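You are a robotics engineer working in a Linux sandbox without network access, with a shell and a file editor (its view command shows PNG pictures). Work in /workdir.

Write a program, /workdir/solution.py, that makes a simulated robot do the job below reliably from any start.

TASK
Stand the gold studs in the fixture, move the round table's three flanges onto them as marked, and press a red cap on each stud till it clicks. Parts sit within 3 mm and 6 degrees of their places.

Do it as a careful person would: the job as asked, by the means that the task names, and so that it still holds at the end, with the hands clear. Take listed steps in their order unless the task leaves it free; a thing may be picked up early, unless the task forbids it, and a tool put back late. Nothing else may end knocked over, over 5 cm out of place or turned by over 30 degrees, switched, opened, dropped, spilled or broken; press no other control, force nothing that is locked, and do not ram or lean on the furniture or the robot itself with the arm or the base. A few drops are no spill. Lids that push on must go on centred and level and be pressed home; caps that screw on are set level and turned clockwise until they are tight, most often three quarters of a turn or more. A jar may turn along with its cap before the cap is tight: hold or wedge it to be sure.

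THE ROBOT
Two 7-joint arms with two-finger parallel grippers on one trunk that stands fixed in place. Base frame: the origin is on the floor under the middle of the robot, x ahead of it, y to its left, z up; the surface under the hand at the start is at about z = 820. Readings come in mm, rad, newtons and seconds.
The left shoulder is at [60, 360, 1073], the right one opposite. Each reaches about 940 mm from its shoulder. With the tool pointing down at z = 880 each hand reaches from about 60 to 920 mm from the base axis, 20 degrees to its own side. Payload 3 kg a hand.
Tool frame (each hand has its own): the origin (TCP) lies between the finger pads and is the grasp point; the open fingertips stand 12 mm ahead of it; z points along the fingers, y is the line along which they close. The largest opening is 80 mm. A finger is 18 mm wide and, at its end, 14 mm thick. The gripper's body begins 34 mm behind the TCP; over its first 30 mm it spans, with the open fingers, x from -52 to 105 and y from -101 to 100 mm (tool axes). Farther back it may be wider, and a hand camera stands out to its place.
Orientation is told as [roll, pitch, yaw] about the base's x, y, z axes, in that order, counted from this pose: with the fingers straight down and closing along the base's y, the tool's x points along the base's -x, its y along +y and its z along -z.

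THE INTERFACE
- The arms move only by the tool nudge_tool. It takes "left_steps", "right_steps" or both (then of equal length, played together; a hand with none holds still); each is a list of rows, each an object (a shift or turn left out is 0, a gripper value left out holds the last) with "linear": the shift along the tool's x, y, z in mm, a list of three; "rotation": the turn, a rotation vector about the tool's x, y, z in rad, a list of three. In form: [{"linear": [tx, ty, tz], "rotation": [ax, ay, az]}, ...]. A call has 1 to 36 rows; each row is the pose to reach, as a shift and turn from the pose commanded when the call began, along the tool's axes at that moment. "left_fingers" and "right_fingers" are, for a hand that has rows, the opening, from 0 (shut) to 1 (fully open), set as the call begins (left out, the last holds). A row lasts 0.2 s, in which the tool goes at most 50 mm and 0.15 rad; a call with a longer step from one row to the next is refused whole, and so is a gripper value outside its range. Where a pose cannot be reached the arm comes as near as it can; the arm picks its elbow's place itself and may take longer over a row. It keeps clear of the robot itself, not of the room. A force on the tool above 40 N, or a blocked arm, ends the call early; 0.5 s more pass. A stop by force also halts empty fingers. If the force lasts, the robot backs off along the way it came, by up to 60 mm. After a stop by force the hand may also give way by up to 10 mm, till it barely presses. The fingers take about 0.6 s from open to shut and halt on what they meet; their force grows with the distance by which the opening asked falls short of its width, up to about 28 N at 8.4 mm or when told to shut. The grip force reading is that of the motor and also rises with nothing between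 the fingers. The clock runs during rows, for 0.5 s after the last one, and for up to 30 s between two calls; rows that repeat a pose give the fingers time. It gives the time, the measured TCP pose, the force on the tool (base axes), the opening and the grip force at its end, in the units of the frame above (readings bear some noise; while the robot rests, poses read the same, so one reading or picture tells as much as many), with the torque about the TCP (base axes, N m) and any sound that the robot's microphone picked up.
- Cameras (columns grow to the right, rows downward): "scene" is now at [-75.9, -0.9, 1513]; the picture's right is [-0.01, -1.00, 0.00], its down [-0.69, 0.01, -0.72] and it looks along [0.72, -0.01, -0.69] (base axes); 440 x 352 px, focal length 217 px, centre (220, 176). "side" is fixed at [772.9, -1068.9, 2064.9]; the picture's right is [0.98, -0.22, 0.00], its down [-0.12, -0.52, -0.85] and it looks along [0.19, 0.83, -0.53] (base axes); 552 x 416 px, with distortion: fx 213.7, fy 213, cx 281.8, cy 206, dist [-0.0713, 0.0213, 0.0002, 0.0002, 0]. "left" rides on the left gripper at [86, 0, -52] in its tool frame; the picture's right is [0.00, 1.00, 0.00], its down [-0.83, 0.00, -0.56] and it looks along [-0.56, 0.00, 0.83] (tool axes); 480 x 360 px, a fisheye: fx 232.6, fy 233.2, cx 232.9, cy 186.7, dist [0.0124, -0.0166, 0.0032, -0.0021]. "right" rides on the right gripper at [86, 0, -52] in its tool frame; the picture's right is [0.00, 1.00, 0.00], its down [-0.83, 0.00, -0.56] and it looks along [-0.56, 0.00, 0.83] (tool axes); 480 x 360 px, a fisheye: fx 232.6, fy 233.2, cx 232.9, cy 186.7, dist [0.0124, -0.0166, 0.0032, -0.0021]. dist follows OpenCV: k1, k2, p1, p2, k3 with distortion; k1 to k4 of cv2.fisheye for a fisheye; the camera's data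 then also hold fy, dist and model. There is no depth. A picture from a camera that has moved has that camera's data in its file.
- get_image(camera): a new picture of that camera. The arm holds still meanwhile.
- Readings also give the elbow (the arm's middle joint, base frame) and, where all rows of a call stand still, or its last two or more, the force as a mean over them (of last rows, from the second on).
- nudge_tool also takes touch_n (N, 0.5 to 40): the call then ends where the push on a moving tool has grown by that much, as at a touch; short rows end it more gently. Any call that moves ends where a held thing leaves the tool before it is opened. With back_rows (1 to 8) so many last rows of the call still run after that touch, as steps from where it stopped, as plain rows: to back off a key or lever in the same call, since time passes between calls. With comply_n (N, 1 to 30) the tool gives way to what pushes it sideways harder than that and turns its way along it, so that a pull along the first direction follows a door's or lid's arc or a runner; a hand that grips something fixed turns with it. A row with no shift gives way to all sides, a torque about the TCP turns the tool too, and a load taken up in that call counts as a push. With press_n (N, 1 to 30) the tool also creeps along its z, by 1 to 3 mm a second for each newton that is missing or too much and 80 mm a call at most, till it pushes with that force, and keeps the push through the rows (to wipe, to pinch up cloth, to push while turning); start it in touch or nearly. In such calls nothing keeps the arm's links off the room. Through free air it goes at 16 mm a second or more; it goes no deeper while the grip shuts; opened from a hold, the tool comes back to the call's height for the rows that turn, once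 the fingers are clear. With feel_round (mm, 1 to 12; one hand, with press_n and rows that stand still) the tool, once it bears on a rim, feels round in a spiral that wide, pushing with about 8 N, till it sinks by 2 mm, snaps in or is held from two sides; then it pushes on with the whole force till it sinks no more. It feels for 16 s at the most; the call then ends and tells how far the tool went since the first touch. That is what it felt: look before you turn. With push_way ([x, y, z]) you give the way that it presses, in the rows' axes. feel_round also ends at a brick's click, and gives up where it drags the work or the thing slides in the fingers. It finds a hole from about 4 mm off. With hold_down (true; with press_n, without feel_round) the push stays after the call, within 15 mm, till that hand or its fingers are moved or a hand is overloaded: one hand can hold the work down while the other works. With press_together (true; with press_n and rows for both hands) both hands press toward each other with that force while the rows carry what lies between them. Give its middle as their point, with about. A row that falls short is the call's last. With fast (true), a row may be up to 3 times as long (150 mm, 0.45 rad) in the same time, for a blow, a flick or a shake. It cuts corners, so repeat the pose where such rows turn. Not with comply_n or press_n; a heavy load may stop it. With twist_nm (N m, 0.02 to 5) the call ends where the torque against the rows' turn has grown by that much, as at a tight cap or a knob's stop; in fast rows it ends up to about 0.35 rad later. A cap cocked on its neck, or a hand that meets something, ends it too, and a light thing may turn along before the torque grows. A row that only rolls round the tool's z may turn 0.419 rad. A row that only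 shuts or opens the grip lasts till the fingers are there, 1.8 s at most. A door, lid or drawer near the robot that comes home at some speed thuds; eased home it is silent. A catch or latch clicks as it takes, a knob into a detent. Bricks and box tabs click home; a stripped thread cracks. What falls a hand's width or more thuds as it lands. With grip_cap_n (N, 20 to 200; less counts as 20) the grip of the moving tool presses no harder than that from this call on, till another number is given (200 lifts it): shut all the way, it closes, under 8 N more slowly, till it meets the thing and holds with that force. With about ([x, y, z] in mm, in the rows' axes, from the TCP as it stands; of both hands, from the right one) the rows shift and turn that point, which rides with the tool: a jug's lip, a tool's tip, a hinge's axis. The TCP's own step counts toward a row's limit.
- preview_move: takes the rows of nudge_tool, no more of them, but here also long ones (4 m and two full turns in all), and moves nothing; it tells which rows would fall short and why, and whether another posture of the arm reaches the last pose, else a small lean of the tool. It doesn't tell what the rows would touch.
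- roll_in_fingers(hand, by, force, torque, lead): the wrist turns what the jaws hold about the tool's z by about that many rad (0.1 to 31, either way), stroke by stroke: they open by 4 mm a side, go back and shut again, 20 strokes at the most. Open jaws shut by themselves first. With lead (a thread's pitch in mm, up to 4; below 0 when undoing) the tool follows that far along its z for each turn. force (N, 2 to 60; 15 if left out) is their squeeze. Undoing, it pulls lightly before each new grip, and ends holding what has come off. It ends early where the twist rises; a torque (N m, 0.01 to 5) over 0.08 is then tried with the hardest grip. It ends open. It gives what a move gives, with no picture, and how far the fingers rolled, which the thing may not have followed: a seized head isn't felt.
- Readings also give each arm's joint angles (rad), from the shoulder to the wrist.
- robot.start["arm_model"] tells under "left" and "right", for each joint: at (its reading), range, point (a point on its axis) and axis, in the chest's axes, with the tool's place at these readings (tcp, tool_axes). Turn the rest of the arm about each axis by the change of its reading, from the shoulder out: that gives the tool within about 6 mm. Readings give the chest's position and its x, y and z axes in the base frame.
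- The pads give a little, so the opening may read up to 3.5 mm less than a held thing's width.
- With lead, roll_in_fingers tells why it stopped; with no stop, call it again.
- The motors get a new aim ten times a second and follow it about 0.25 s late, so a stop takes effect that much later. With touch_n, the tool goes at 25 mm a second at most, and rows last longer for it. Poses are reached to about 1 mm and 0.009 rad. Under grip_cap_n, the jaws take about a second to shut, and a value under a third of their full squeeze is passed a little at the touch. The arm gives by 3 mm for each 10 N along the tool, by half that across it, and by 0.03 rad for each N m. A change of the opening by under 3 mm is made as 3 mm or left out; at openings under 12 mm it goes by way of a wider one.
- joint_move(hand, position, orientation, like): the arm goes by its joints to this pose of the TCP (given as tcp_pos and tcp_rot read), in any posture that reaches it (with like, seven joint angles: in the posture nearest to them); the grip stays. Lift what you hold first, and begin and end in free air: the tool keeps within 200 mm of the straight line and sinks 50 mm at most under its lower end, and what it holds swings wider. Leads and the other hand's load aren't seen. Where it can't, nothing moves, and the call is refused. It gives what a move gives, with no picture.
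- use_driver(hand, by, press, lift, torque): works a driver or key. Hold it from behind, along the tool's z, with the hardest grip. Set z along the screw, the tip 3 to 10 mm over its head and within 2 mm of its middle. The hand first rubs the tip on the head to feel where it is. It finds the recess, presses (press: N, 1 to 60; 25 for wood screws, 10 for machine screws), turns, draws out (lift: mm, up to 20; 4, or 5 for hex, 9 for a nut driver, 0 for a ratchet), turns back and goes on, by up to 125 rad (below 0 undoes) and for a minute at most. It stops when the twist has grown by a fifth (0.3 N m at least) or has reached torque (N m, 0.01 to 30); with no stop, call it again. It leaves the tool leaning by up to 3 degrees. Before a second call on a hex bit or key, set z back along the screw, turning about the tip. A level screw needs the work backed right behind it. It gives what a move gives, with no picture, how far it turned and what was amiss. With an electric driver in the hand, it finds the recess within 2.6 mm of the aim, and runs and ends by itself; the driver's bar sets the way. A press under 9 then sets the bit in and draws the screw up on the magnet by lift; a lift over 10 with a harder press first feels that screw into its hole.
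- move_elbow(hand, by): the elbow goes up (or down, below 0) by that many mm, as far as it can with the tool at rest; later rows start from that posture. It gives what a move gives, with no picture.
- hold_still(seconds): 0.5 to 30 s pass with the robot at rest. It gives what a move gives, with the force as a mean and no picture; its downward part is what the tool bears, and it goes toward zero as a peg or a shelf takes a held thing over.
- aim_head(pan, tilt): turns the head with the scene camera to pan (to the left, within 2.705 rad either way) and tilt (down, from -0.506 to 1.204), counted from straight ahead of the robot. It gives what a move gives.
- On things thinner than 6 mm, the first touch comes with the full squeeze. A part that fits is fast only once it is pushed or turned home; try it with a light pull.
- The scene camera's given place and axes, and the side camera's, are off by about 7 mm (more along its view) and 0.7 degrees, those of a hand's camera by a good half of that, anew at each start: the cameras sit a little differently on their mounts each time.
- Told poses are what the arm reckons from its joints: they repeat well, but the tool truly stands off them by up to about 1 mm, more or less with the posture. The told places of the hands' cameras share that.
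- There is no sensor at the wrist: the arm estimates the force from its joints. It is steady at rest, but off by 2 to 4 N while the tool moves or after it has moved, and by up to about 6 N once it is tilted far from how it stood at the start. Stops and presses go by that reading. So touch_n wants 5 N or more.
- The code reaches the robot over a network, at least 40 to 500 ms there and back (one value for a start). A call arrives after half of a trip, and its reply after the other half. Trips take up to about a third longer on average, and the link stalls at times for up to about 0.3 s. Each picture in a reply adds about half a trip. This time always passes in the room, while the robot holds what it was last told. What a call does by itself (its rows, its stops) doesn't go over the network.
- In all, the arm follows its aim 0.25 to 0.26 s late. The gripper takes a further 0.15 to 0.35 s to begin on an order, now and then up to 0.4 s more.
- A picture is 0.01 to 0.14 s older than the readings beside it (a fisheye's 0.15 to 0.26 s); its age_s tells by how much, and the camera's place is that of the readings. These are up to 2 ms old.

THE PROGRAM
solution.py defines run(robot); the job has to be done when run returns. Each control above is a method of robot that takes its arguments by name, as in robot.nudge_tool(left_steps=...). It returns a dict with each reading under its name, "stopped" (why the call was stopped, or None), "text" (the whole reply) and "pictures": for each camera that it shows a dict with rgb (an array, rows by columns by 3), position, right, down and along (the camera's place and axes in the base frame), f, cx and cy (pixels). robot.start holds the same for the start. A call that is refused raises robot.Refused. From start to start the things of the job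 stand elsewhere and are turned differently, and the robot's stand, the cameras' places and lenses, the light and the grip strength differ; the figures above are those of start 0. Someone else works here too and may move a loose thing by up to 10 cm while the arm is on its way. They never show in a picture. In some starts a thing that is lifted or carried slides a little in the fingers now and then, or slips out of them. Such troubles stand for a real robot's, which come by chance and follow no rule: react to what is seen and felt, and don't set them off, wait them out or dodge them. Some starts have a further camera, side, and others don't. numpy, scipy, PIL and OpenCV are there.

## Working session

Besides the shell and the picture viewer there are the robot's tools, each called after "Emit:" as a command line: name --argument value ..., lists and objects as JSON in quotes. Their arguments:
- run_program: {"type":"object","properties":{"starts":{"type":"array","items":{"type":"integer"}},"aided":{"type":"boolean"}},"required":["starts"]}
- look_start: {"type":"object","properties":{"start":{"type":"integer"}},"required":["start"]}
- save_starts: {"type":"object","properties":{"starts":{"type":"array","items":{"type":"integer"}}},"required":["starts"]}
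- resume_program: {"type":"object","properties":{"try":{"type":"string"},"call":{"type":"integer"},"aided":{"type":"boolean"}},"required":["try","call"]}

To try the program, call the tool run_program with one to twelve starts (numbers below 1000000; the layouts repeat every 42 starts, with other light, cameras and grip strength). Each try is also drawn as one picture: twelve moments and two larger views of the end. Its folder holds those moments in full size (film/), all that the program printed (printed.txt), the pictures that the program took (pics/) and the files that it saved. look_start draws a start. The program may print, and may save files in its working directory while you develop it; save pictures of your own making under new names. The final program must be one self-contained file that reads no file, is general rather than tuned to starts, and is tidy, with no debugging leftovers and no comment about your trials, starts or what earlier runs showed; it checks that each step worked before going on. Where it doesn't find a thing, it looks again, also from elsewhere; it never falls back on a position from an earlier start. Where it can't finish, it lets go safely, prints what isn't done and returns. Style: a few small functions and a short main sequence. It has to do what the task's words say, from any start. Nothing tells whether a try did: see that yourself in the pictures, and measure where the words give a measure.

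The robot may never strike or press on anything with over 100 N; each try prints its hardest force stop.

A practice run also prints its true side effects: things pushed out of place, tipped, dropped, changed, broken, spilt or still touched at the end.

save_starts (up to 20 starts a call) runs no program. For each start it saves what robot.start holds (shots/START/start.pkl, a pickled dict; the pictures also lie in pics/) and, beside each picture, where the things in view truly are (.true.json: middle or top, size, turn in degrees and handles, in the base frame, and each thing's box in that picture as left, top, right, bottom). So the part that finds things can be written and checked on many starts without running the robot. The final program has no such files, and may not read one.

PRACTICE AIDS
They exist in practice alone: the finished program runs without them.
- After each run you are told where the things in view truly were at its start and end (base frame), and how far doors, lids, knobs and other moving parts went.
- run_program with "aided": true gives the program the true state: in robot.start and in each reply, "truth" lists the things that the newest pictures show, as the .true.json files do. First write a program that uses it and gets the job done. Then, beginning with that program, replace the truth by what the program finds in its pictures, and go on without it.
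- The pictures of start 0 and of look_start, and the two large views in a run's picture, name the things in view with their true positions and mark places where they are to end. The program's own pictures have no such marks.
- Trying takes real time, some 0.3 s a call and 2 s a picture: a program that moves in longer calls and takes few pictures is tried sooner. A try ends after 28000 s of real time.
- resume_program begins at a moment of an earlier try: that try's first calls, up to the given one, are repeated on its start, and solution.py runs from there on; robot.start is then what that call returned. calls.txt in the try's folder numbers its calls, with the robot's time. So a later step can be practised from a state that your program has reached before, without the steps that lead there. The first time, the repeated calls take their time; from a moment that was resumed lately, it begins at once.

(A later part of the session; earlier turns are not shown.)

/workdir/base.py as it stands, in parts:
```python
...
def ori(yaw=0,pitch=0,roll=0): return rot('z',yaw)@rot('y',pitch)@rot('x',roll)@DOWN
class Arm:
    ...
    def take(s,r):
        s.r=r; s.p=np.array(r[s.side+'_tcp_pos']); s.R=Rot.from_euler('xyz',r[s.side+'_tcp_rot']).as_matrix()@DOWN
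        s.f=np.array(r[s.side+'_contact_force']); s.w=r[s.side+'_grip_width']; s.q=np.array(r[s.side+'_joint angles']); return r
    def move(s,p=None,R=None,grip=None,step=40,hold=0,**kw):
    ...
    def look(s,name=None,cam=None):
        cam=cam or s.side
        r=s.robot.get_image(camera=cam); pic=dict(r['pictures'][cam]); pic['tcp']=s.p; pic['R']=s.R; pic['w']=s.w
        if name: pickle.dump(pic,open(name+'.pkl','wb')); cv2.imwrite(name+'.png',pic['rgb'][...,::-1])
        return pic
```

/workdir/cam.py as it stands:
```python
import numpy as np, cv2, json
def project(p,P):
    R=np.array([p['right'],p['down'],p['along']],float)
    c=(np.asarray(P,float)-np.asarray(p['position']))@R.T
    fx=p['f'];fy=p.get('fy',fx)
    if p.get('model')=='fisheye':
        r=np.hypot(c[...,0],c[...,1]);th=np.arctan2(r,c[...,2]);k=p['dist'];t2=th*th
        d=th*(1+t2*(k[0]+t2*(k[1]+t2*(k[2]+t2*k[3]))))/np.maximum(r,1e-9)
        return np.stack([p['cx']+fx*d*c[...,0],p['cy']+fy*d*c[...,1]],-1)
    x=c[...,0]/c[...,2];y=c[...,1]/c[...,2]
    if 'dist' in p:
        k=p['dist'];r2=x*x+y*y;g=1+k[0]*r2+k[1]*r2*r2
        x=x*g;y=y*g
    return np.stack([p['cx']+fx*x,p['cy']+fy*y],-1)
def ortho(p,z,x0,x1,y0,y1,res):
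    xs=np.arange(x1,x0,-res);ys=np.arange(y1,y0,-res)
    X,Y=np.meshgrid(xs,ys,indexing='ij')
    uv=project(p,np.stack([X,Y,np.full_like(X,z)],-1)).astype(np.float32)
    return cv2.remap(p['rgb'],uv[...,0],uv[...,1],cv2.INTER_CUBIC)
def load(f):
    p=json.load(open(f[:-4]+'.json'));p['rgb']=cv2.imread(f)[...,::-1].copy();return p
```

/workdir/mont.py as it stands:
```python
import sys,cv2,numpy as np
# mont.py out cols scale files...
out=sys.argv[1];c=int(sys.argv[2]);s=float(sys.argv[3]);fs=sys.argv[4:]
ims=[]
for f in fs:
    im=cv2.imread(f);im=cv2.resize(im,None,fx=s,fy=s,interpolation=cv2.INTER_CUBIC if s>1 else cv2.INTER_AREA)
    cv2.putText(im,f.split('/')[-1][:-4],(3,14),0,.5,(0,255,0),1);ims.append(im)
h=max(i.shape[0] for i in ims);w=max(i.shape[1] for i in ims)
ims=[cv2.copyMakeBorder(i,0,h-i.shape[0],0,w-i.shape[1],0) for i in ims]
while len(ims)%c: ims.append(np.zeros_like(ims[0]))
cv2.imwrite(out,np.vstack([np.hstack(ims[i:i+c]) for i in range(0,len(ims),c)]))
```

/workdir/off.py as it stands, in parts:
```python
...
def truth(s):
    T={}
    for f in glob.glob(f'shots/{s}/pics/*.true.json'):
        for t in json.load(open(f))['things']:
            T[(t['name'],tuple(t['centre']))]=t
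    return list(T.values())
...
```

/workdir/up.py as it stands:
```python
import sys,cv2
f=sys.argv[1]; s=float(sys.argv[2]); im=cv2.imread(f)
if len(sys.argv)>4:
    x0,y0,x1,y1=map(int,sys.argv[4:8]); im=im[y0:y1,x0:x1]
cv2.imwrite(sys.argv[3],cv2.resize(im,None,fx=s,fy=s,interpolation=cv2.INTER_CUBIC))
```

View /workdir/v/m1.png

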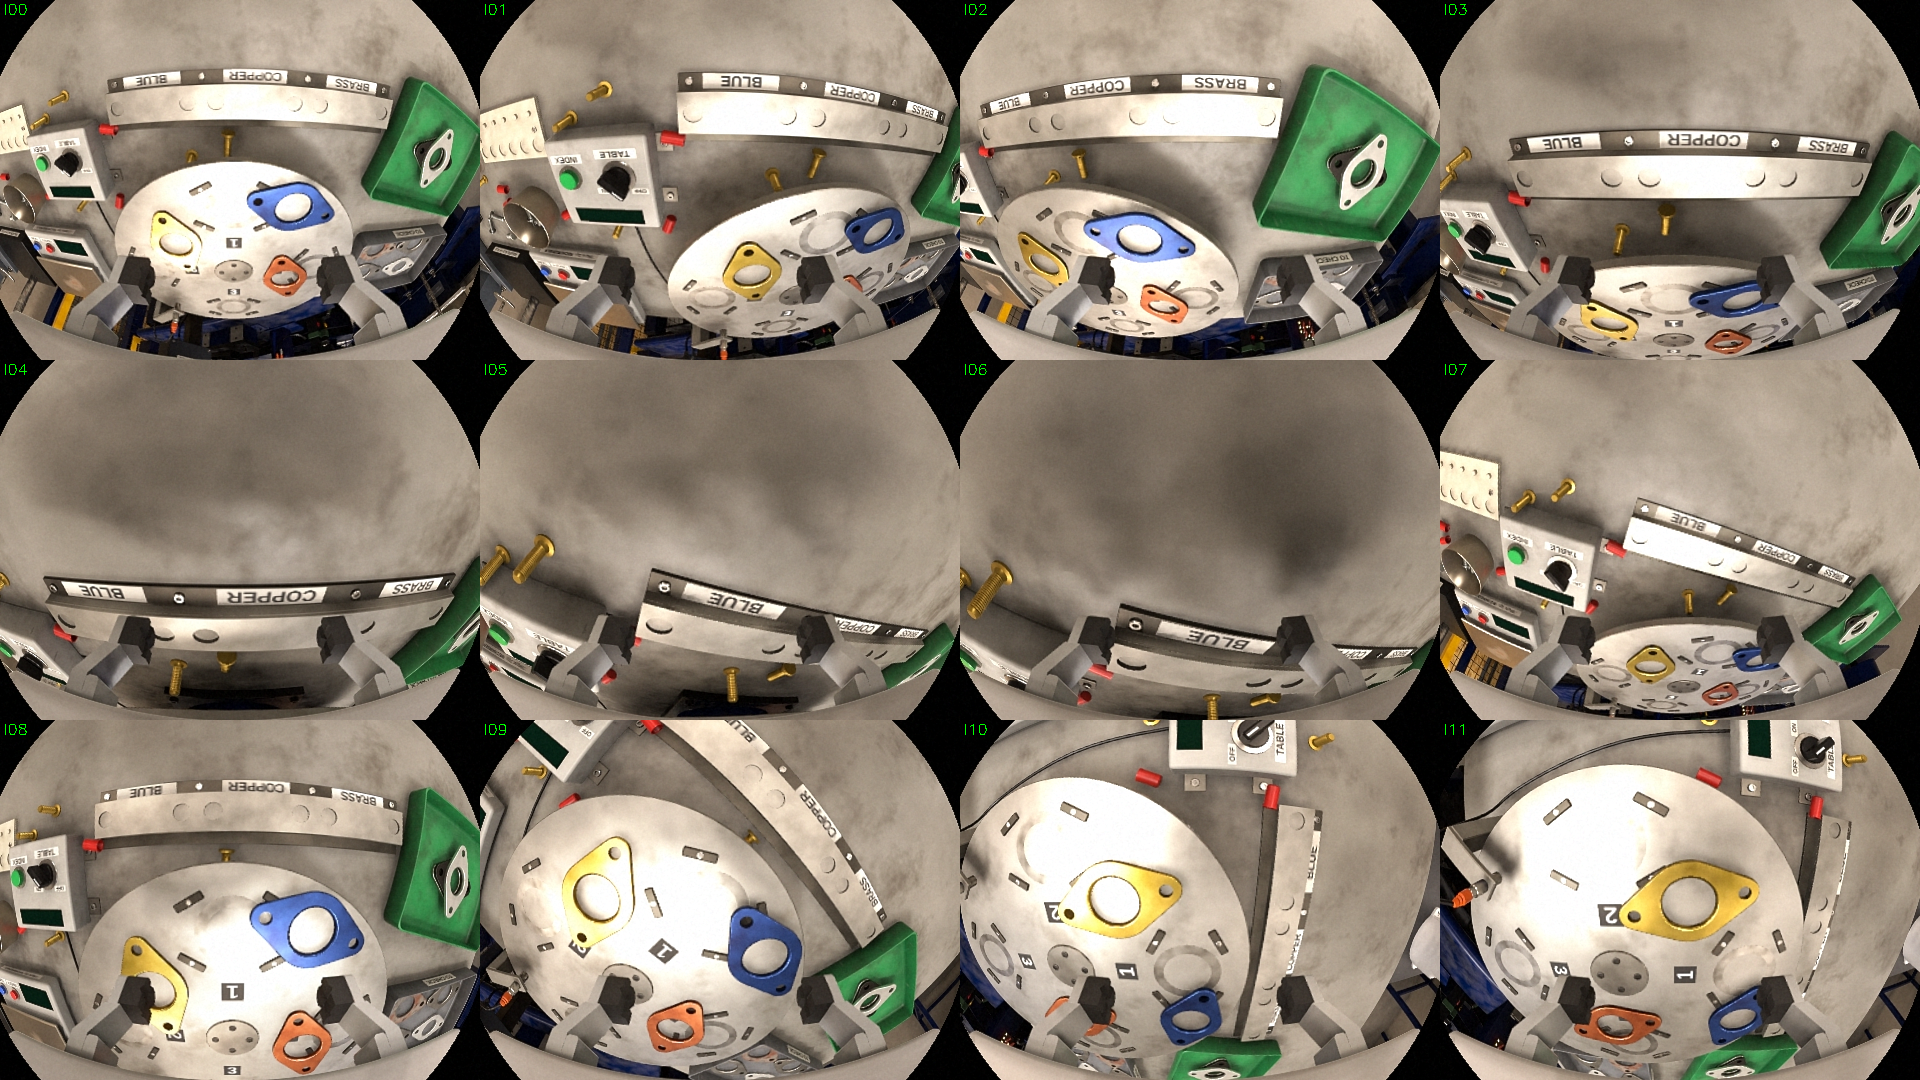

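View /workdir/v/m2.png

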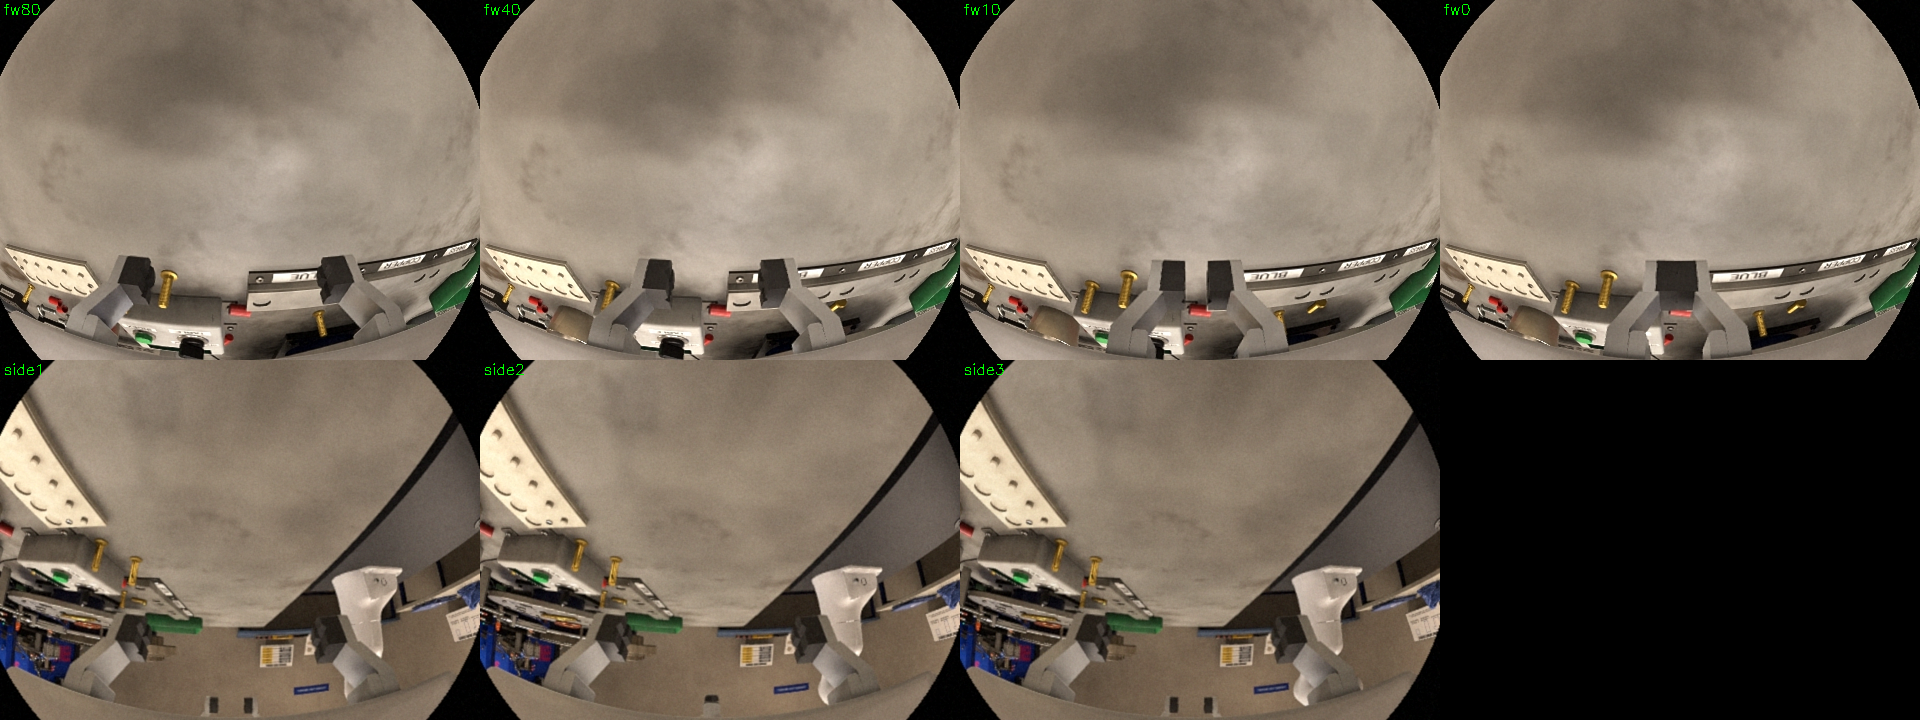

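```bash
cd /workdir; python - <<'E'
import json,numpy as np
from off import truth
C=json.load(open('centres.json'))
for s in range(42):
    c=np.array(C[str(s)]);T=truth(s);o=[];ns=nc=0
    for t in T:
        if t['name'] in('gold stud','red thread cap'):
            ns+=t['name'][0]=='g';nc+=t['name'][0]=='r'
            d=np.array(t['centre'][:2])-c;r=np.hypot(*d)
            if r<205:o.append('%s r%d b%d'%('c' if t['name'][0]=='r' else 'S' if t['tilt']<20 else 'L',r,np.degrees(np.arctan2(d[1],d[0]))%360))
    print(s,c,ns,nc,o)
E
python mont.py v/m1.png 4 1 runs/006_start0/r0[0-9].png runs/006_start0/r1[0-1].png
```

```text
0 [815. 275.] 6 6 ['L r181 b182', 'S r173 b199']
1 [765. 225.] 6 6 []
2 [815. 375.] 6 6 ['S r153 b197']
3 [715 175] 5 6 ['c r167 b197']
4 [865. 325.] 6 5 ['S r145 b189']
5 [865. 175.] 6 6 ['S r180 b215', 'c r204 b224']
6 [765 175] 6 6 ['S r180 b200', 'c r153 b216']
7 [865 275] 6 6 ['S r179 b207', 'S r137 b226']
8 [765. 125.] 6 6 ['S r137 b222', 'c r204 b206']
9 [865. 325.] 6 6 ['S r157 b183', 'c r194 b236']
10 [865 275] 6 6 ['c r197 b244']
11 [865. 175.] 6 6 ['c r195 b217']
12 [715 275] 6 5 ['S r171 b235', 'c r174 b217']
13 [865. 175.] 6 5 []
14 [815.  75.] 5 5 ['S r145 b210', 'c r181 b197']
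15 [865. 125.] 6 6 ['S r173 b238']
16 [865. 225.] 6 6 ['S r150 b210']
17 [765. 225.] 6 6 ['c r183 b230']
18 [865. 225.] 5 6 ['S r163 b212']
19 [765. 325.] 5 6 ['c r186 b226']
20 [765 275] 6 6 ['c r178 b221']
21 [815. 275.] 5 6 ['S r155 b211']
22 [815. 275.] 6 6 ['S r189 b203']
23 [915. 275.] 6 6 ['S r163 b192']
24 [765. 225.] 6 6 ['S r149 b207']
25 [765 325] 6 6 []
26 [865 325] 6 6 ['c r163 b203', 'c r191 b226']
27 [815. 175.] 6 6 ['S r158 b201']
28 [815. 275.] 6 6 ['S r197 b243']
29 [715 275] 6 6 ['S r182 b213']
30 [915. 125.] 6 6 ['S r161 b224', 'S r123 b206']
31 [865 325] 6 6 ['S r160 b229', 'c r188 b217']
32 [715 275] 6 6 ['S r196 b208']
33 [865. 225.] 6 5 ['S r190 b223', 'S r191 b202']
34 [715. 175.] 6 6 []
35 [765. 325.] 6 6 ['c r164 b224']
36 [815. 125.] 6 6 ['c r149 b200']
37 [915. 225.] 5 6 []
38 [915. 325.] 6 5 ['S r150 b216']
39 [815 275] 6 6 ['S r177 b211']
40 [815 275] 5 6 ['S r149 b234', 'c r171 b224']
41 [815 275] 5 6 ['c r175 b214']
```

View /workdir/v/m1.png

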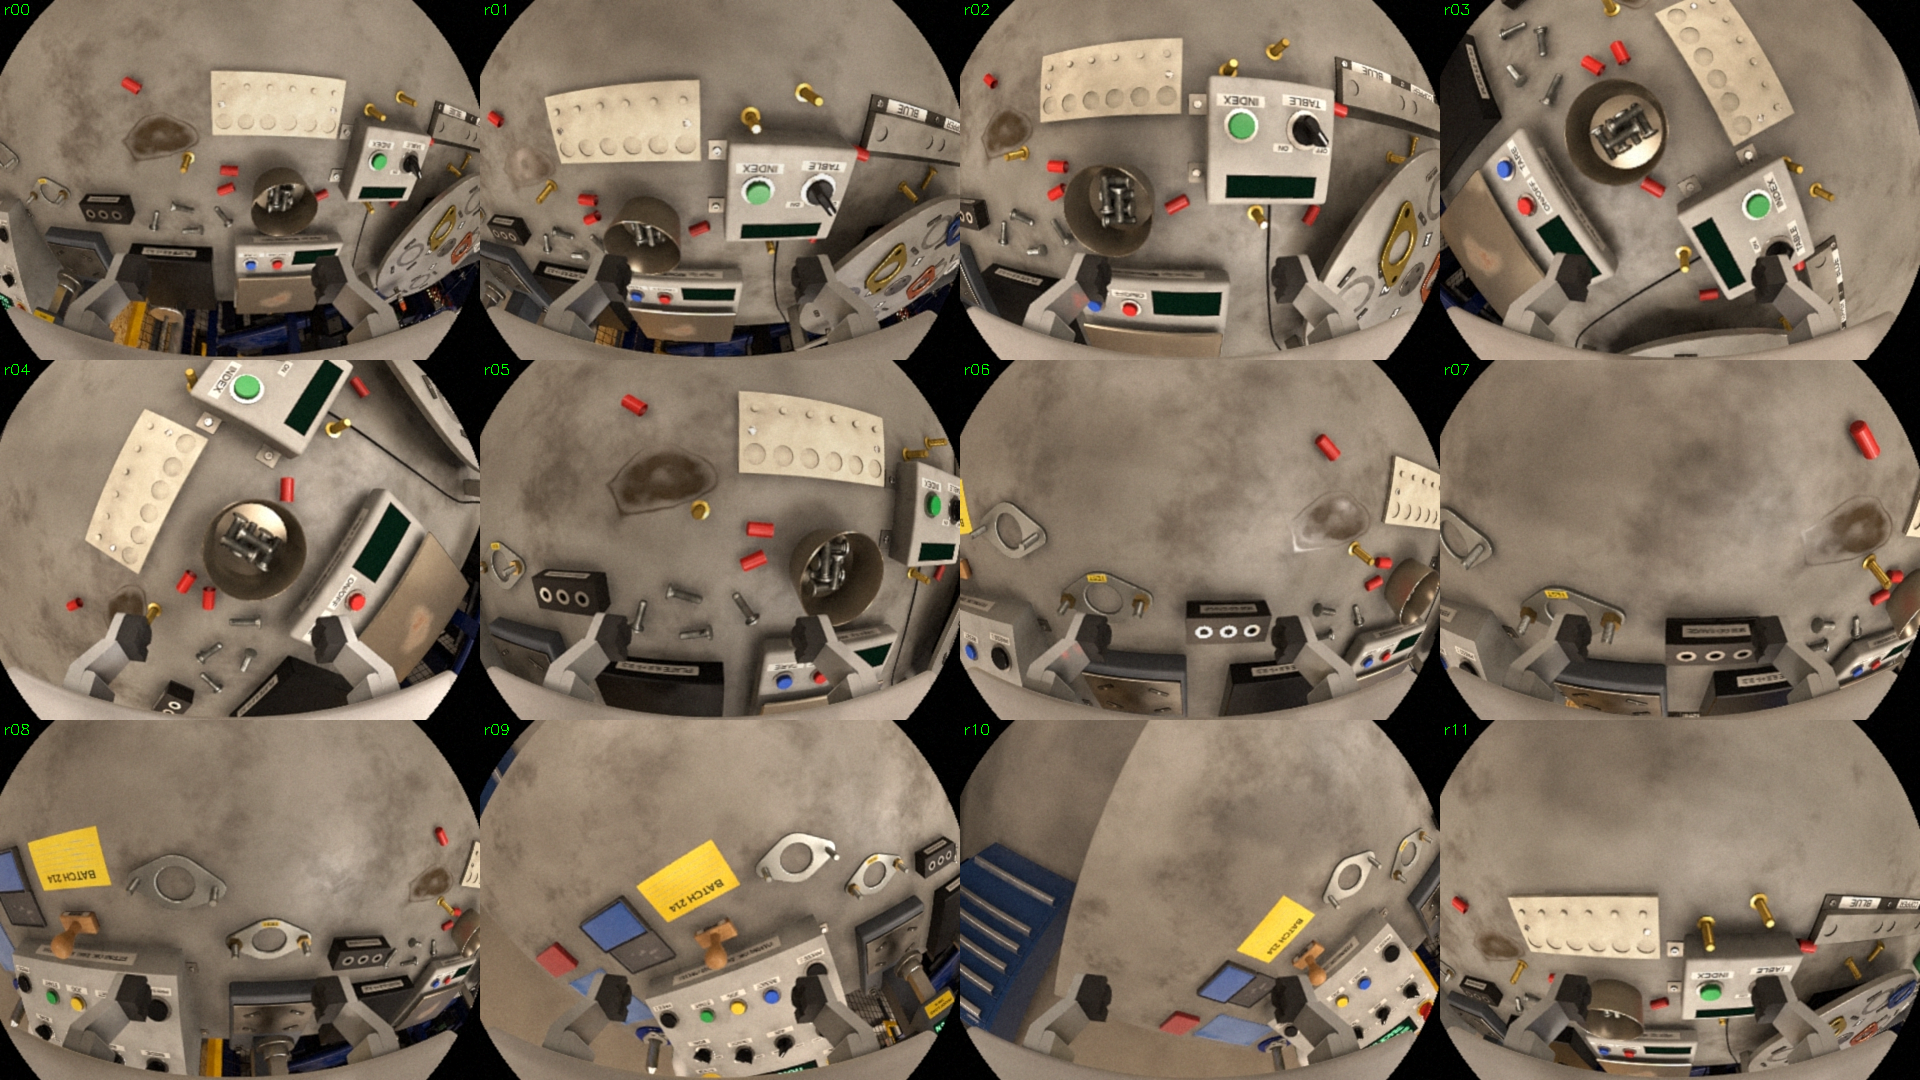

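```bash
cd /workdir; cat base.py > solution.py; cat >> solution.py <<'E'

def run(robot):
    L=Arm(robot,'left'); R=Arm(robot,'right')
    np.set_printoptions(precision=2,suppress=True)
    R.move([450,-400,1100],ori(0))
    L.move([547+86,35,930],ori(0),grip=30); L.look('s_above')
    L.move([547,35,900]); L.look('s_hover')
    L.move([547,35,848],step=15); L.move([547,35,848]); L.look('s_pre')
    L.move(grip=0); print('grip',L.w,L.p); L.look('s_grip'); g=L.p.copy()
    L.move([547,35,900]); L.look('s_lift')
    L.move([575+86,129,945]); L.look('p_above')
    for k,off in enumerate([(0,0),(1.5,0),(0,1.5),(-2,-2)]):
        t=np.array([575+off[0]+g[0]-547,129+off[1],g[2]+16])
        L.move(t+[0,0,20],ori(0)); L.move(t+[0,0,3],ori(0)); L.move(t+[0,0,3],ori(0)); L.look('p_hover%d'%k)
        t0=time.time()
        r=L.move(t-[0,0,5],ori(0),step=1,touch_n=5); print(k,'touch',L.p-t,L.f,r['stopped'],r['time_s'],time.time()-t0)
        L.look('p_touch%d'%k)
        t0=time.time()
        r=L.take(robot.nudge_tool(left_steps=[dict(linear=[0,0,0])]*3,press_n=8,feel_round=3))
        print(k,'feel',L.p-t,L.f,r['stopped'],r['time_s'],time.time()-t0); print(r['text'][:1500] if k==0 else {a:b for a,b in r.items() if not a.startswith(('left','right','chest','head','text','truth'))})
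        L.look('p_feel%d'%k)
    L.move(grip=22); L.move(L.p+[0,0,40]); L.look('p_done')
E
```

```text
(no output)
```

Emit:
run_program --starts '[0]' --aided true

```text
start 0: the program ran to its end; ended at 77 s after 49 calls; force stops 0; side effects: none; picture: runs/010_start0/film.png
truly, at the start (base frame, mm): gold stud middle [634.0, 267.0, 827.0], turned 91.0 degrees; gold stud middle [651.0, 218.0, 838.0], turned -99.0 degrees; gold stud middle [547.0, 35.0, 838.0], turned -56.0 degrees; gold stud middle [574.0, -15.0, 838.0], turned 151.0 degrees; gold stud middle [655.0, -261.0, 838.0], turned -24.0 degrees; gold stud middle [725.0, 21.0, 838.0], turned 55.0 degrees; brass flange middle [748.0, 196.0, 893.0], turned 13.0 degrees; copper flange middle [832.0, 358.0, 894.0], turned 16.0 degrees; blue flange middle [684.0, 345.0, 894.0], turned 73.0 degrees; red thread cap middle [672.0, -205.0, 827.0], turned 176.0 degrees; red thread cap middle [603.0, 107.0, 831.0], turned -93.0 degrees; red thread cap middle [713.0, -65.0, 827.0], turned 29.0 degrees; red thread cap middle [703.0, -210.0, 827.0], turned -155.0 degrees; red thread cap middle [726.0, 90.0, 827.0], turned 67.0 degrees; red thread cap middle [550.0, -325.0, 827.0], turned 144.0 degrees; round table index button middle [631.0, -9.0, 865.0], slid to -0.0 (shut 0.0, open 4.0)
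truly, at the end (base frame, mm): gold stud middle [634.0, 267.0, 827.0], turned 91.0 degrees; gold stud middle [651.0, 218.0, 838.0], turned -99.0 degrees; gold stud middle [575.0, 128.0, 851.0], turned -44.0 degrees; gold stud middle [574.0, -15.0, 838.0], turned 151.0 degrees; gold stud middle [655.0, -261.0, 838.0], turned -24.0 degrees; gold stud middle [725.0, 21.0, 838.0], turned 55.0 degrees; brass flange middle [748.0, 196.0, 893.0], turned 13.0 degrees; copper flange middle [832.0, 358.0, 894.0], turned 16.0 degrees; blue flange middle [684.0, 345.0, 894.0], turned 73.0 degrees; red thread cap middle [672.0, -205.0, 827.0], turned 176.0 degrees; red thread cap middle [603.0, 107.0, 831.0], turned -93.0 degrees; red thread cap middle [713.0, -65.0, 827.0], turned 29.0 degrees; red thread cap middle [703.0, -210.0, 827.0], turned -155.0 degrees; red thread cap middle [550.0, -325.0, 827.0], turned 144.0 degrees; round table power switch middle [631.0, 52.0, 872.0], turned to 0.0 degrees (shut 0.0, open 90.0); round table index button middle [631.0, -9.0, 865.0], slid to -0.0 (shut 0.0, open 4.0)
truly, parts that move: round table index button slides from 0 (shut) to 4 (open) mm: -0 at the start, -0 to -0 on the way, -0 at the end; small round table turns from 0 (shut) to 360 (open) degrees: 0 at the start, 0 to 0 on the way, 0 at the end; round table power switch turns from 0 (shut) to 90 (open) degrees: 0 at the start, 0 to 0 on the way, 0 at the end
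head pan, tilt: [-0.01, 0.764]
stopped in row 3 (left hand): it sank and bears again, or is held from two sides; the commanded pose is now the measured one
1 touch [-0.5  0.2 -3.5] [ 0.   0.4 -0.7] stopped in row 9 (left hand): the force on the tool changed by as much as was asked; the commanded pose now lies on the row's line, as far along as the tool got 29.8 2.0468430519104004
1 feel [ 0.  -1.5 -4.1] [-2.1 -0.1  0.7] stopped in row 3 (left hand): it sank and bears again, or is held from two sides; the commanded pose is now the measured one 38.5 8.214390754699707
{'stopped': 'stopped in row 3 (left hand): it sank and bears again, or is held from two sides; the commanded pose is now the measured one', 'time_s': 38.5, 'the left tool went since the first touch': [0.1, -1.5, -0.5], 'stopped in row 3 (left hand)': 'it sank and bears again, or is held from two sides; the commanded pose is now the measured one', 'pictures': {}}
2 touch [ 0.   0.4 -1.2] [ 0.3  0.8 -0.1] stopped in row 7 (left hand): the force on the tool changed by as much as was asked; the commanded pose now lies on the row's line, as far along as the tool got 43.5 2.2624809741973877
2 feel [ 1.1 -0.9 -5.1] [-0.4 -1.8 -0.4] stopped in row 3 (left hand): it sank and bears again, or is held from two sides; the commanded pose is now the measured one 56.3 13.179987668991089
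{'stopped': 'stopped in row 3 (left hand): it sank and bears again, or is held from two sides; the commanded pose is now the measured one', 'time_s': 56.3, 'the left tool went since the first touch': [0.8, -1.1, -3.8], 'stopped in row 3 (left hand)': 'it sank and bears again, or is held from two sides; the commanded pose is now the measured one', 'pictures': {}}
3 touch [ 0.3  0.1 -1.8] [-1.1 -0.5  0.2] stopped in row 7 (left hand): the force on the tool changed by as much as was asked; the commanded pose now lies on the row's line, as far along as the tool got 61.1 1.9835102558135986
3 feel [ 3.7  0.4 -5.3] [-0.5  1.1 -1.1] stopped in row 3 (left hand): it sank and bears again, or is held from two sides; the commanded pose is now the measured one 74.5 14.185755729675293
{'stopped': 'stopped in row 3 (left hand): it sank and bears again, or is held from two sides; the commanded pose is now the measured one', 'time_s': 74.5, 'the left tool went since the first touch': [3.2, 0.6, -3.3], 'stopped in row 3 (left hand)': 'it sank and bears again, or is held from two sides; the commanded pose is now the measured one', 'pictures': {}}
```

```bash
cd /workdir; head -c 1200 runs/010_start0/printed.txt; cd runs/010_start0; python ../../mont.py ../../v/m1.png 4 1 s_above.png s_hover.png s_pre.png s_grip.png s_lift.png p_above.png p_done.png p_hover0.png; for n in p_touch0 p_feel0 p_touch1 p_feel1 p_touch2 p_feel2 p_touch3 p_feel3; do python ../../up.py $n.png 4 ../../v/$n.png 173 190 293 310; done; cd ../../v; python ../mont.py m2.png 4 1 p_touch0.png p_feel0.png p_touch1.png p_feel1.png p_touch2.png p_feel2.png p_touch3.png p_feel3.png
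```

```text
grip 8.8 [547.   35.  848.2]
0 touch [ 0.1  0.2 -3.5] [0.1 0.  0.5] stopped in row 8 (left hand): the force on the tool changed by as much as was asked; the commanded pose now lies on the row's line, as far along as the tool got 17.6 2.098576545715332
0 feel [ 0.8 -1.4 -3.6] [ 0.1 -1.1 -0.4] stopped in row 3 (left hand): it sank and bears again, or is held from two sides; the commanded pose is now the measured one 24.4 5.825261831283569
time_s: 24.4
left_tcp_pos: [575.8, 127.6, 860.6]
left_tcp_rot: [0.005, 0.004, 0.0]
left_contact_force: [0.1, -1.1, -0.4]
left_mean force: [-1.19, -0.82, 7.22]
left_torque: [0.09, 0.06, -0.04]
left_grip_width: 8.8
left_finger_force: 27.9
left_joint angles: [0.291, 0.379, 0.131, 2.161, -0.089, 0.614, 0.487]
left_elbow: [241.0, 294.0, 1336.1]
right_tcp_pos: [449.8, -400.0, 1100.1]
right_tcp_rot: [0.0, 0.0, 0.0]
right_contact_force: [1.2, -0.6, -0.4]
right_mean force: [0.71, -0.53, -0.38]
right_torque: [0.08, 0.23, -0.23]
right_grip_width: 80.0
right_finger_force: 0.1
right_joint angles: [0.054, -0.508, -0.141, 2.496, -0.075, 1.15, -0.037]
right_elbow: [-21.9, -375.9, 1389.0]
left joints allow a turn about the tool's z of: [4.712, -2.269]
the left tool 
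```

View /workdir/v/m1.png

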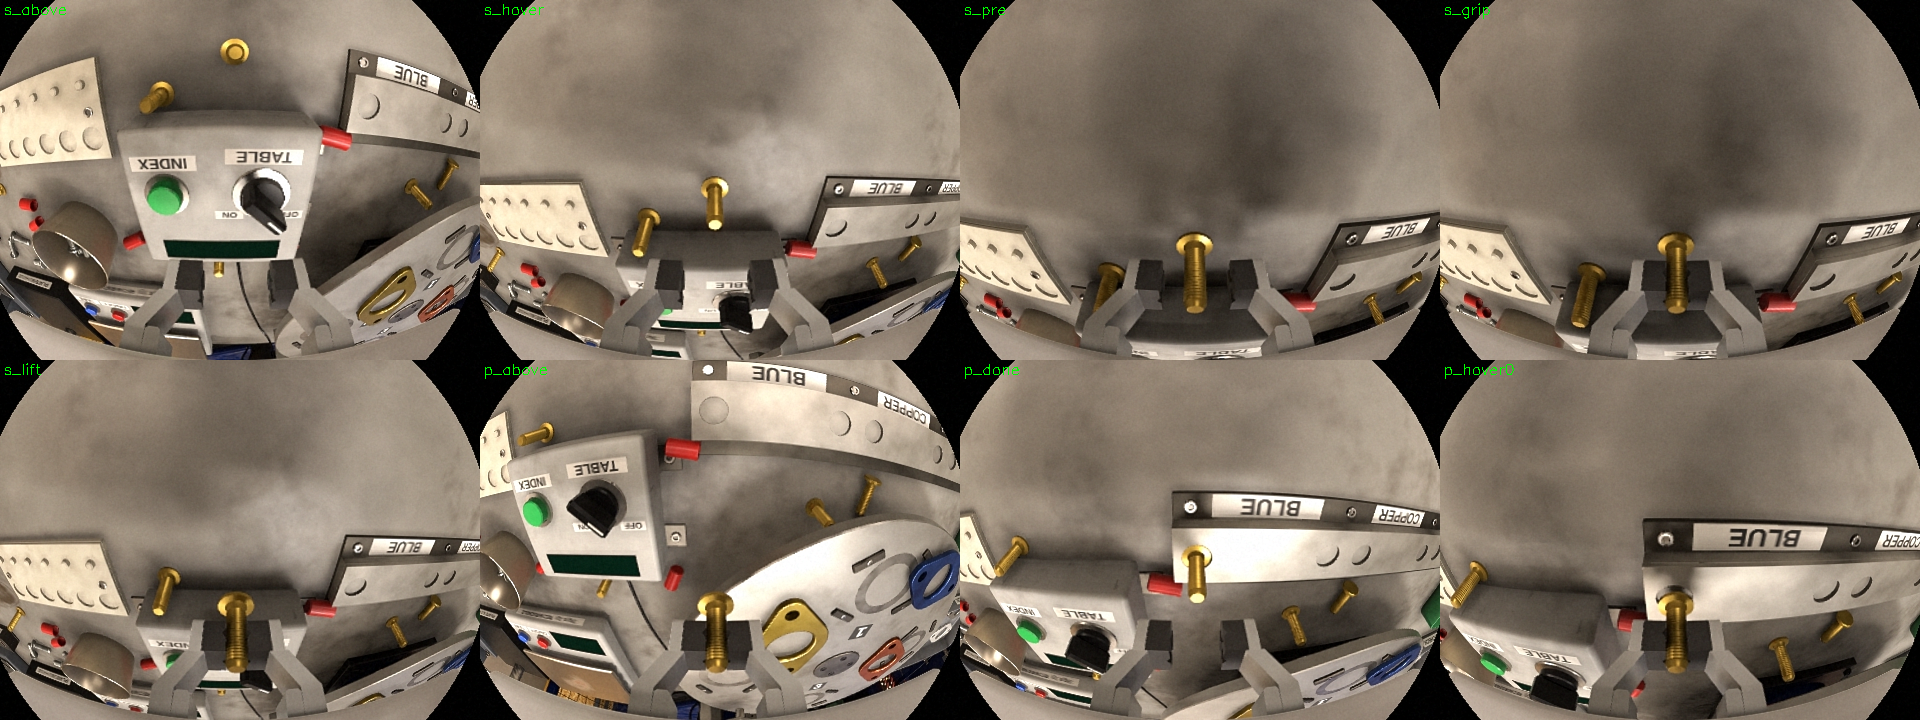

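View /workdir/v/m2.png

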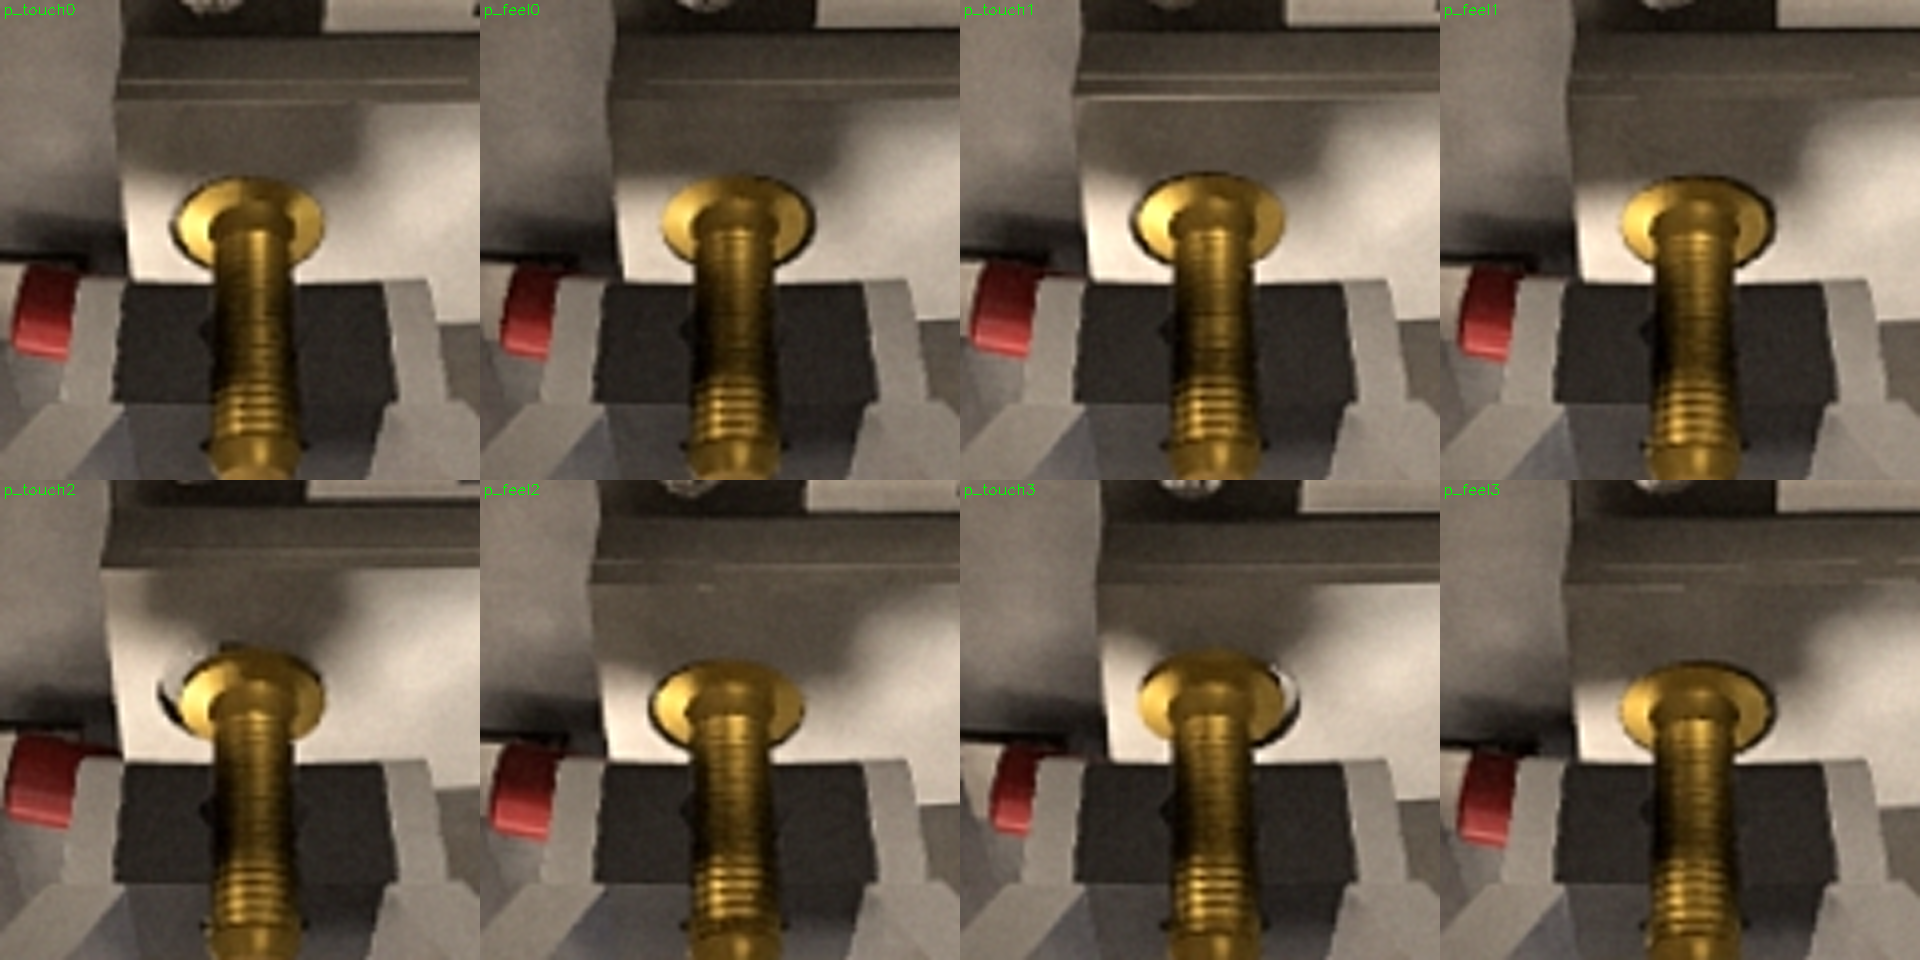

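```bash
cd /workdir
tail -5 runs/010_start0/calls.txt; cat base.py > solution.py; cat >> solution.py <<'E'

def run(robot):
    L=Arm(robot,'left'); R=Arm(robot,'right')
    np.set_printoptions(precision=2,suppress=True)
    def caps(pic): return [(t['centre'],t['yaw'],t['tilt']) for t in robot.get_image(camera='right')['truth'] if 'cap' in t['name'] and t['centre'][0]<520]
    L.move([500,400,1050],ori(0))
    R.move([550,-325,900],ori(-36),grip=34); R.look('c_hover')
    R.move([550,-325,834],step=15); R.look('c_pre'); R.move(grip=0); print(R.w); R.look('c_grip')
    R.move([550,-325,860]); R.move([450,-150,860],ori(0)); R.look('c_held')
    R.move([450,-150,834.5],step=10); R.move(grip=34); R.move([450,-150,870]); R.look('c_down0'); print(caps(0))
    R.move([450,-150,900],ori(180-1)); R.look('c_other'); R.move([450,-150,850]); R.look('c_other2');R.move([450,-150,900]); R.move([450,-150,900],ori(0))
E
```

```text
45 74.5 s nudge_tool
46 74.6 s get_image
47 75.7 s nudge_tool
48 76.5 s nudge_tool
49 76.6 s get_image
```

Emit:
resume_program --try "010_start0" --call 49 --aided true

```text
start 0: the program ran to its end; ended at 106 s after 21 calls; force stops 0; side effects: none; picture: runs/011_start0/film.png
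truly, at the start (base frame, mm): gold stud middle [634.0, 267.0, 827.0], turned 91.0 degrees; gold stud middle [651.0, 218.0, 838.0], turned -99.0 degrees; gold stud middle [547.0, 35.0, 838.0], turned -56.0 degrees; gold stud middle [574.0, -15.0, 838.0], turned 151.0 degrees; gold stud middle [655.0, -261.0, 838.0], turned -24.0 degrees; gold stud middle [725.0, 21.0, 838.0], turned 55.0 degrees; brass flange middle [748.0, 196.0, 893.0], turned 13.0 degrees; copper flange middle [832.0, 358.0, 894.0], turned 16.0 degrees; blue flange middle [684.0, 345.0, 894.0], turned 73.0 degrees; red thread cap middle [672.0, -205.0, 827.0], turned 176.0 degrees; red thread cap middle [603.0, 107.0, 831.0], turned -93.0 degrees; red thread cap middle [713.0, -65.0, 827.0], turned 29.0 degrees; red thread cap middle [703.0, -210.0, 827.0], turned -155.0 degrees; red thread cap middle [726.0, 90.0, 827.0], turned 67.0 degrees; red thread cap middle [550.0, -325.0, 827.0], turned 144.0 degrees; round table index button middle [631.0, -9.0, 865.0], slid to -0.0 (shut 0.0, open 4.0)
truly, at the end (base frame, mm): gold stud middle [634.0, 267.0, 827.0], turned 91.0 degrees; gold stud middle [651.0, 218.0, 838.0], turned -99.0 degrees; gold stud middle [575.0, 128.0, 851.0], turned -44.0 degrees; gold stud middle [574.0, -15.0, 838.0], turned 151.0 degrees; gold stud middle [655.0, -261.0, 838.0], turned -24.0 degrees; gold stud middle [725.0, 21.0, 838.0], turned 55.0 degrees; brass flange middle [748.0, 196.0, 893.0], turned 13.0 degrees; copper flange middle [832.0, 358.0, 894.0], turned 16.0 degrees; blue flange middle [684.0, 345.0, 894.0], turned 73.0 degrees; red thread cap middle [672.0, -205.0, 827.0], turned 176.0 degrees; red thread cap middle [603.0, 107.0, 831.0],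 turned -93.0 degrees; red thread cap middle [713.0, -65.0, 827.0], turned 29.0 degrees; red thread cap middle [703.0, -210.0, 827.0], turned -155.0 degrees; red thread cap middle [448.0, -146.0, 827.0], turned -180.0 degrees; round table index button middle [631.0, -9.0, 865.0], slid to -0.0 (shut 0.0, open 4.0); steel cup middle [710.0, -130.0, 845.0], turned -90.0 degrees
truly, parts that move: round table index button slides from 0 (shut) to 4 (open) mm: -0 at the start, -0 to -0 on the way, -0 at the end; small round table turns from 0 (shut) to 360 (open) degrees: 0 at the start, 0 to 0 on the way, 0 at the end; round table power switch turns from 0 (shut) to 90 (open) degrees: 0 at the start, 0 to 0 on the way, 0 at the end
23.6
[([448.0, -146.0, 827.0], -180.0, 90)]
```

```bash
cd /workdir; cat base.py > solution.py; cat >> solution.py <<'E'

def run(robot):
    L=Arm(robot,'left'); R=Arm(robot,'right')
    np.set_printoptions(precision=2,suppress=True)
    def caps(pic): return [(t['centre'],t['yaw'],t['tilt']) for t in robot.get_image(camera='right')['truth'] if 'cap' in t['name'] and t['centre'][0]<520]
    for y in (90,-90):
        R.move([448,-146,900],ori(y)); R.look('c_hover%d'%y); R.move([448,-146,834],step=15); R.look('c_pre%d'%y)
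        R.move(grip=0); print(R.w); R.move([448,-146,850]); R.look('c_held%d'%y); R.move([448,-146,834]); R.move(grip=34); R.move([448,-146,900]); print(caps(0))
        R.move([448,-146,900],ori(0))
E
```

```text
(no output)
```

Emit:
resume_program --try "011_start0" --call 70 --aided true

```text
start 0: the program ran to its end; ended at 134 s after 24 calls; force stops 0; side effects: none; picture: runs/012_start0/film.png
truly, at the start (base frame, mm): gold stud middle [634.0, 267.0, 827.0], turned 91.0 degrees; gold stud middle [651.0, 218.0, 838.0], turned -99.0 degrees; gold stud middle [547.0, 35.0, 838.0], turned -56.0 degrees; gold stud middle [574.0, -15.0, 838.0], turned 151.0 degrees; gold stud middle [655.0, -261.0, 838.0], turned -24.0 degrees; gold stud middle [725.0, 21.0, 838.0], turned 55.0 degrees; brass flange middle [748.0, 196.0, 893.0], turned 13.0 degrees; copper flange middle [832.0, 358.0, 894.0], turned 16.0 degrees; blue flange middle [684.0, 345.0, 894.0], turned 73.0 degrees; red thread cap middle [672.0, -205.0, 827.0], turned 176.0 degrees; red thread cap middle [603.0, 107.0, 831.0], turned -93.0 degrees; red thread cap middle [713.0, -65.0, 827.0], turned 29.0 degrees; red thread cap middle [703.0, -210.0, 827.0], turned -155.0 degrees; red thread cap middle [726.0, 90.0, 827.0], turned 67.0 degrees; red thread cap middle [550.0, -325.0, 827.0], turned 144.0 degrees; round table index button middle [631.0, -9.0, 865.0], slid to -0.0 (shut 0.0, open 4.0)
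truly, at the end (base frame, mm): gold stud middle [634.0, 267.0, 827.0], turned 91.0 degrees; gold stud middle [651.0, 218.0, 838.0], turned -99.0 degrees; gold stud middle [575.0, 128.0, 851.0], turned -44.0 degrees; gold stud middle [574.0, -15.0, 838.0], turned 151.0 degrees; gold stud middle [655.0, -261.0, 838.0], turned -24.0 degrees; gold stud middle [725.0, 21.0, 838.0], turned 55.0 degrees; brass flange middle [748.0, 196.0, 893.0], turned 13.0 degrees; copper flange middle [832.0, 358.0, 894.0], turned 16.0 degrees; blue flange middle [684.0, 345.0, 894.0], turned 73.0 degrees; red thread cap middle [672.0, -205.0, 827.0], turned 176.0 degrees; red thread cap middle [603.0, 107.0, 831.0], turned -93.0 degrees; red thread cap middle [713.0, -65.0, 827.0], turned 29.0 degrees; red thread cap middle [703.0, -210.0, 827.0], turned -155.0 degrees; red thread cap middle [449.0, -146.0, 827.0], turned 180.0 degrees; round table index button middle [631.0, -9.0, 865.0], slid to -0.0 (shut 0.0, open 4.0); steel cup middle [710.0, -130.0, 845.0], turned -90.0 degrees
truly, parts that move: round table index button slides from 0 (shut) to 4 (open) mm: -0 at the start, -0 to -0 on the way, -0 at the end; round table power switch turns from 0 (shut) to 90 (open) degrees: 0 at the start, 0 to 0 on the way, 0 at the end
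12.9
[([448.0, -147.0, 827.0], -180.0, 90)]
12.8
[([449.0, -146.0, 827.0], 180.0, 90)]
```

```bash
cd /workdir/runs/012_start0; for n in c_hover90 c_pre90 c_held90 c_hover-90 c_pre-90 c_held-90; do python ../../up.py $n.png 3.5 ../../v/$n.png 153 170 313 330; done; cd ../../v; python ../mont.py m2.png 3 1 c_hover90.png c_pre90.png c_held90.png c_hover-90.png c_pre-90.png c_held-90.png
```

```text
(no output)
```

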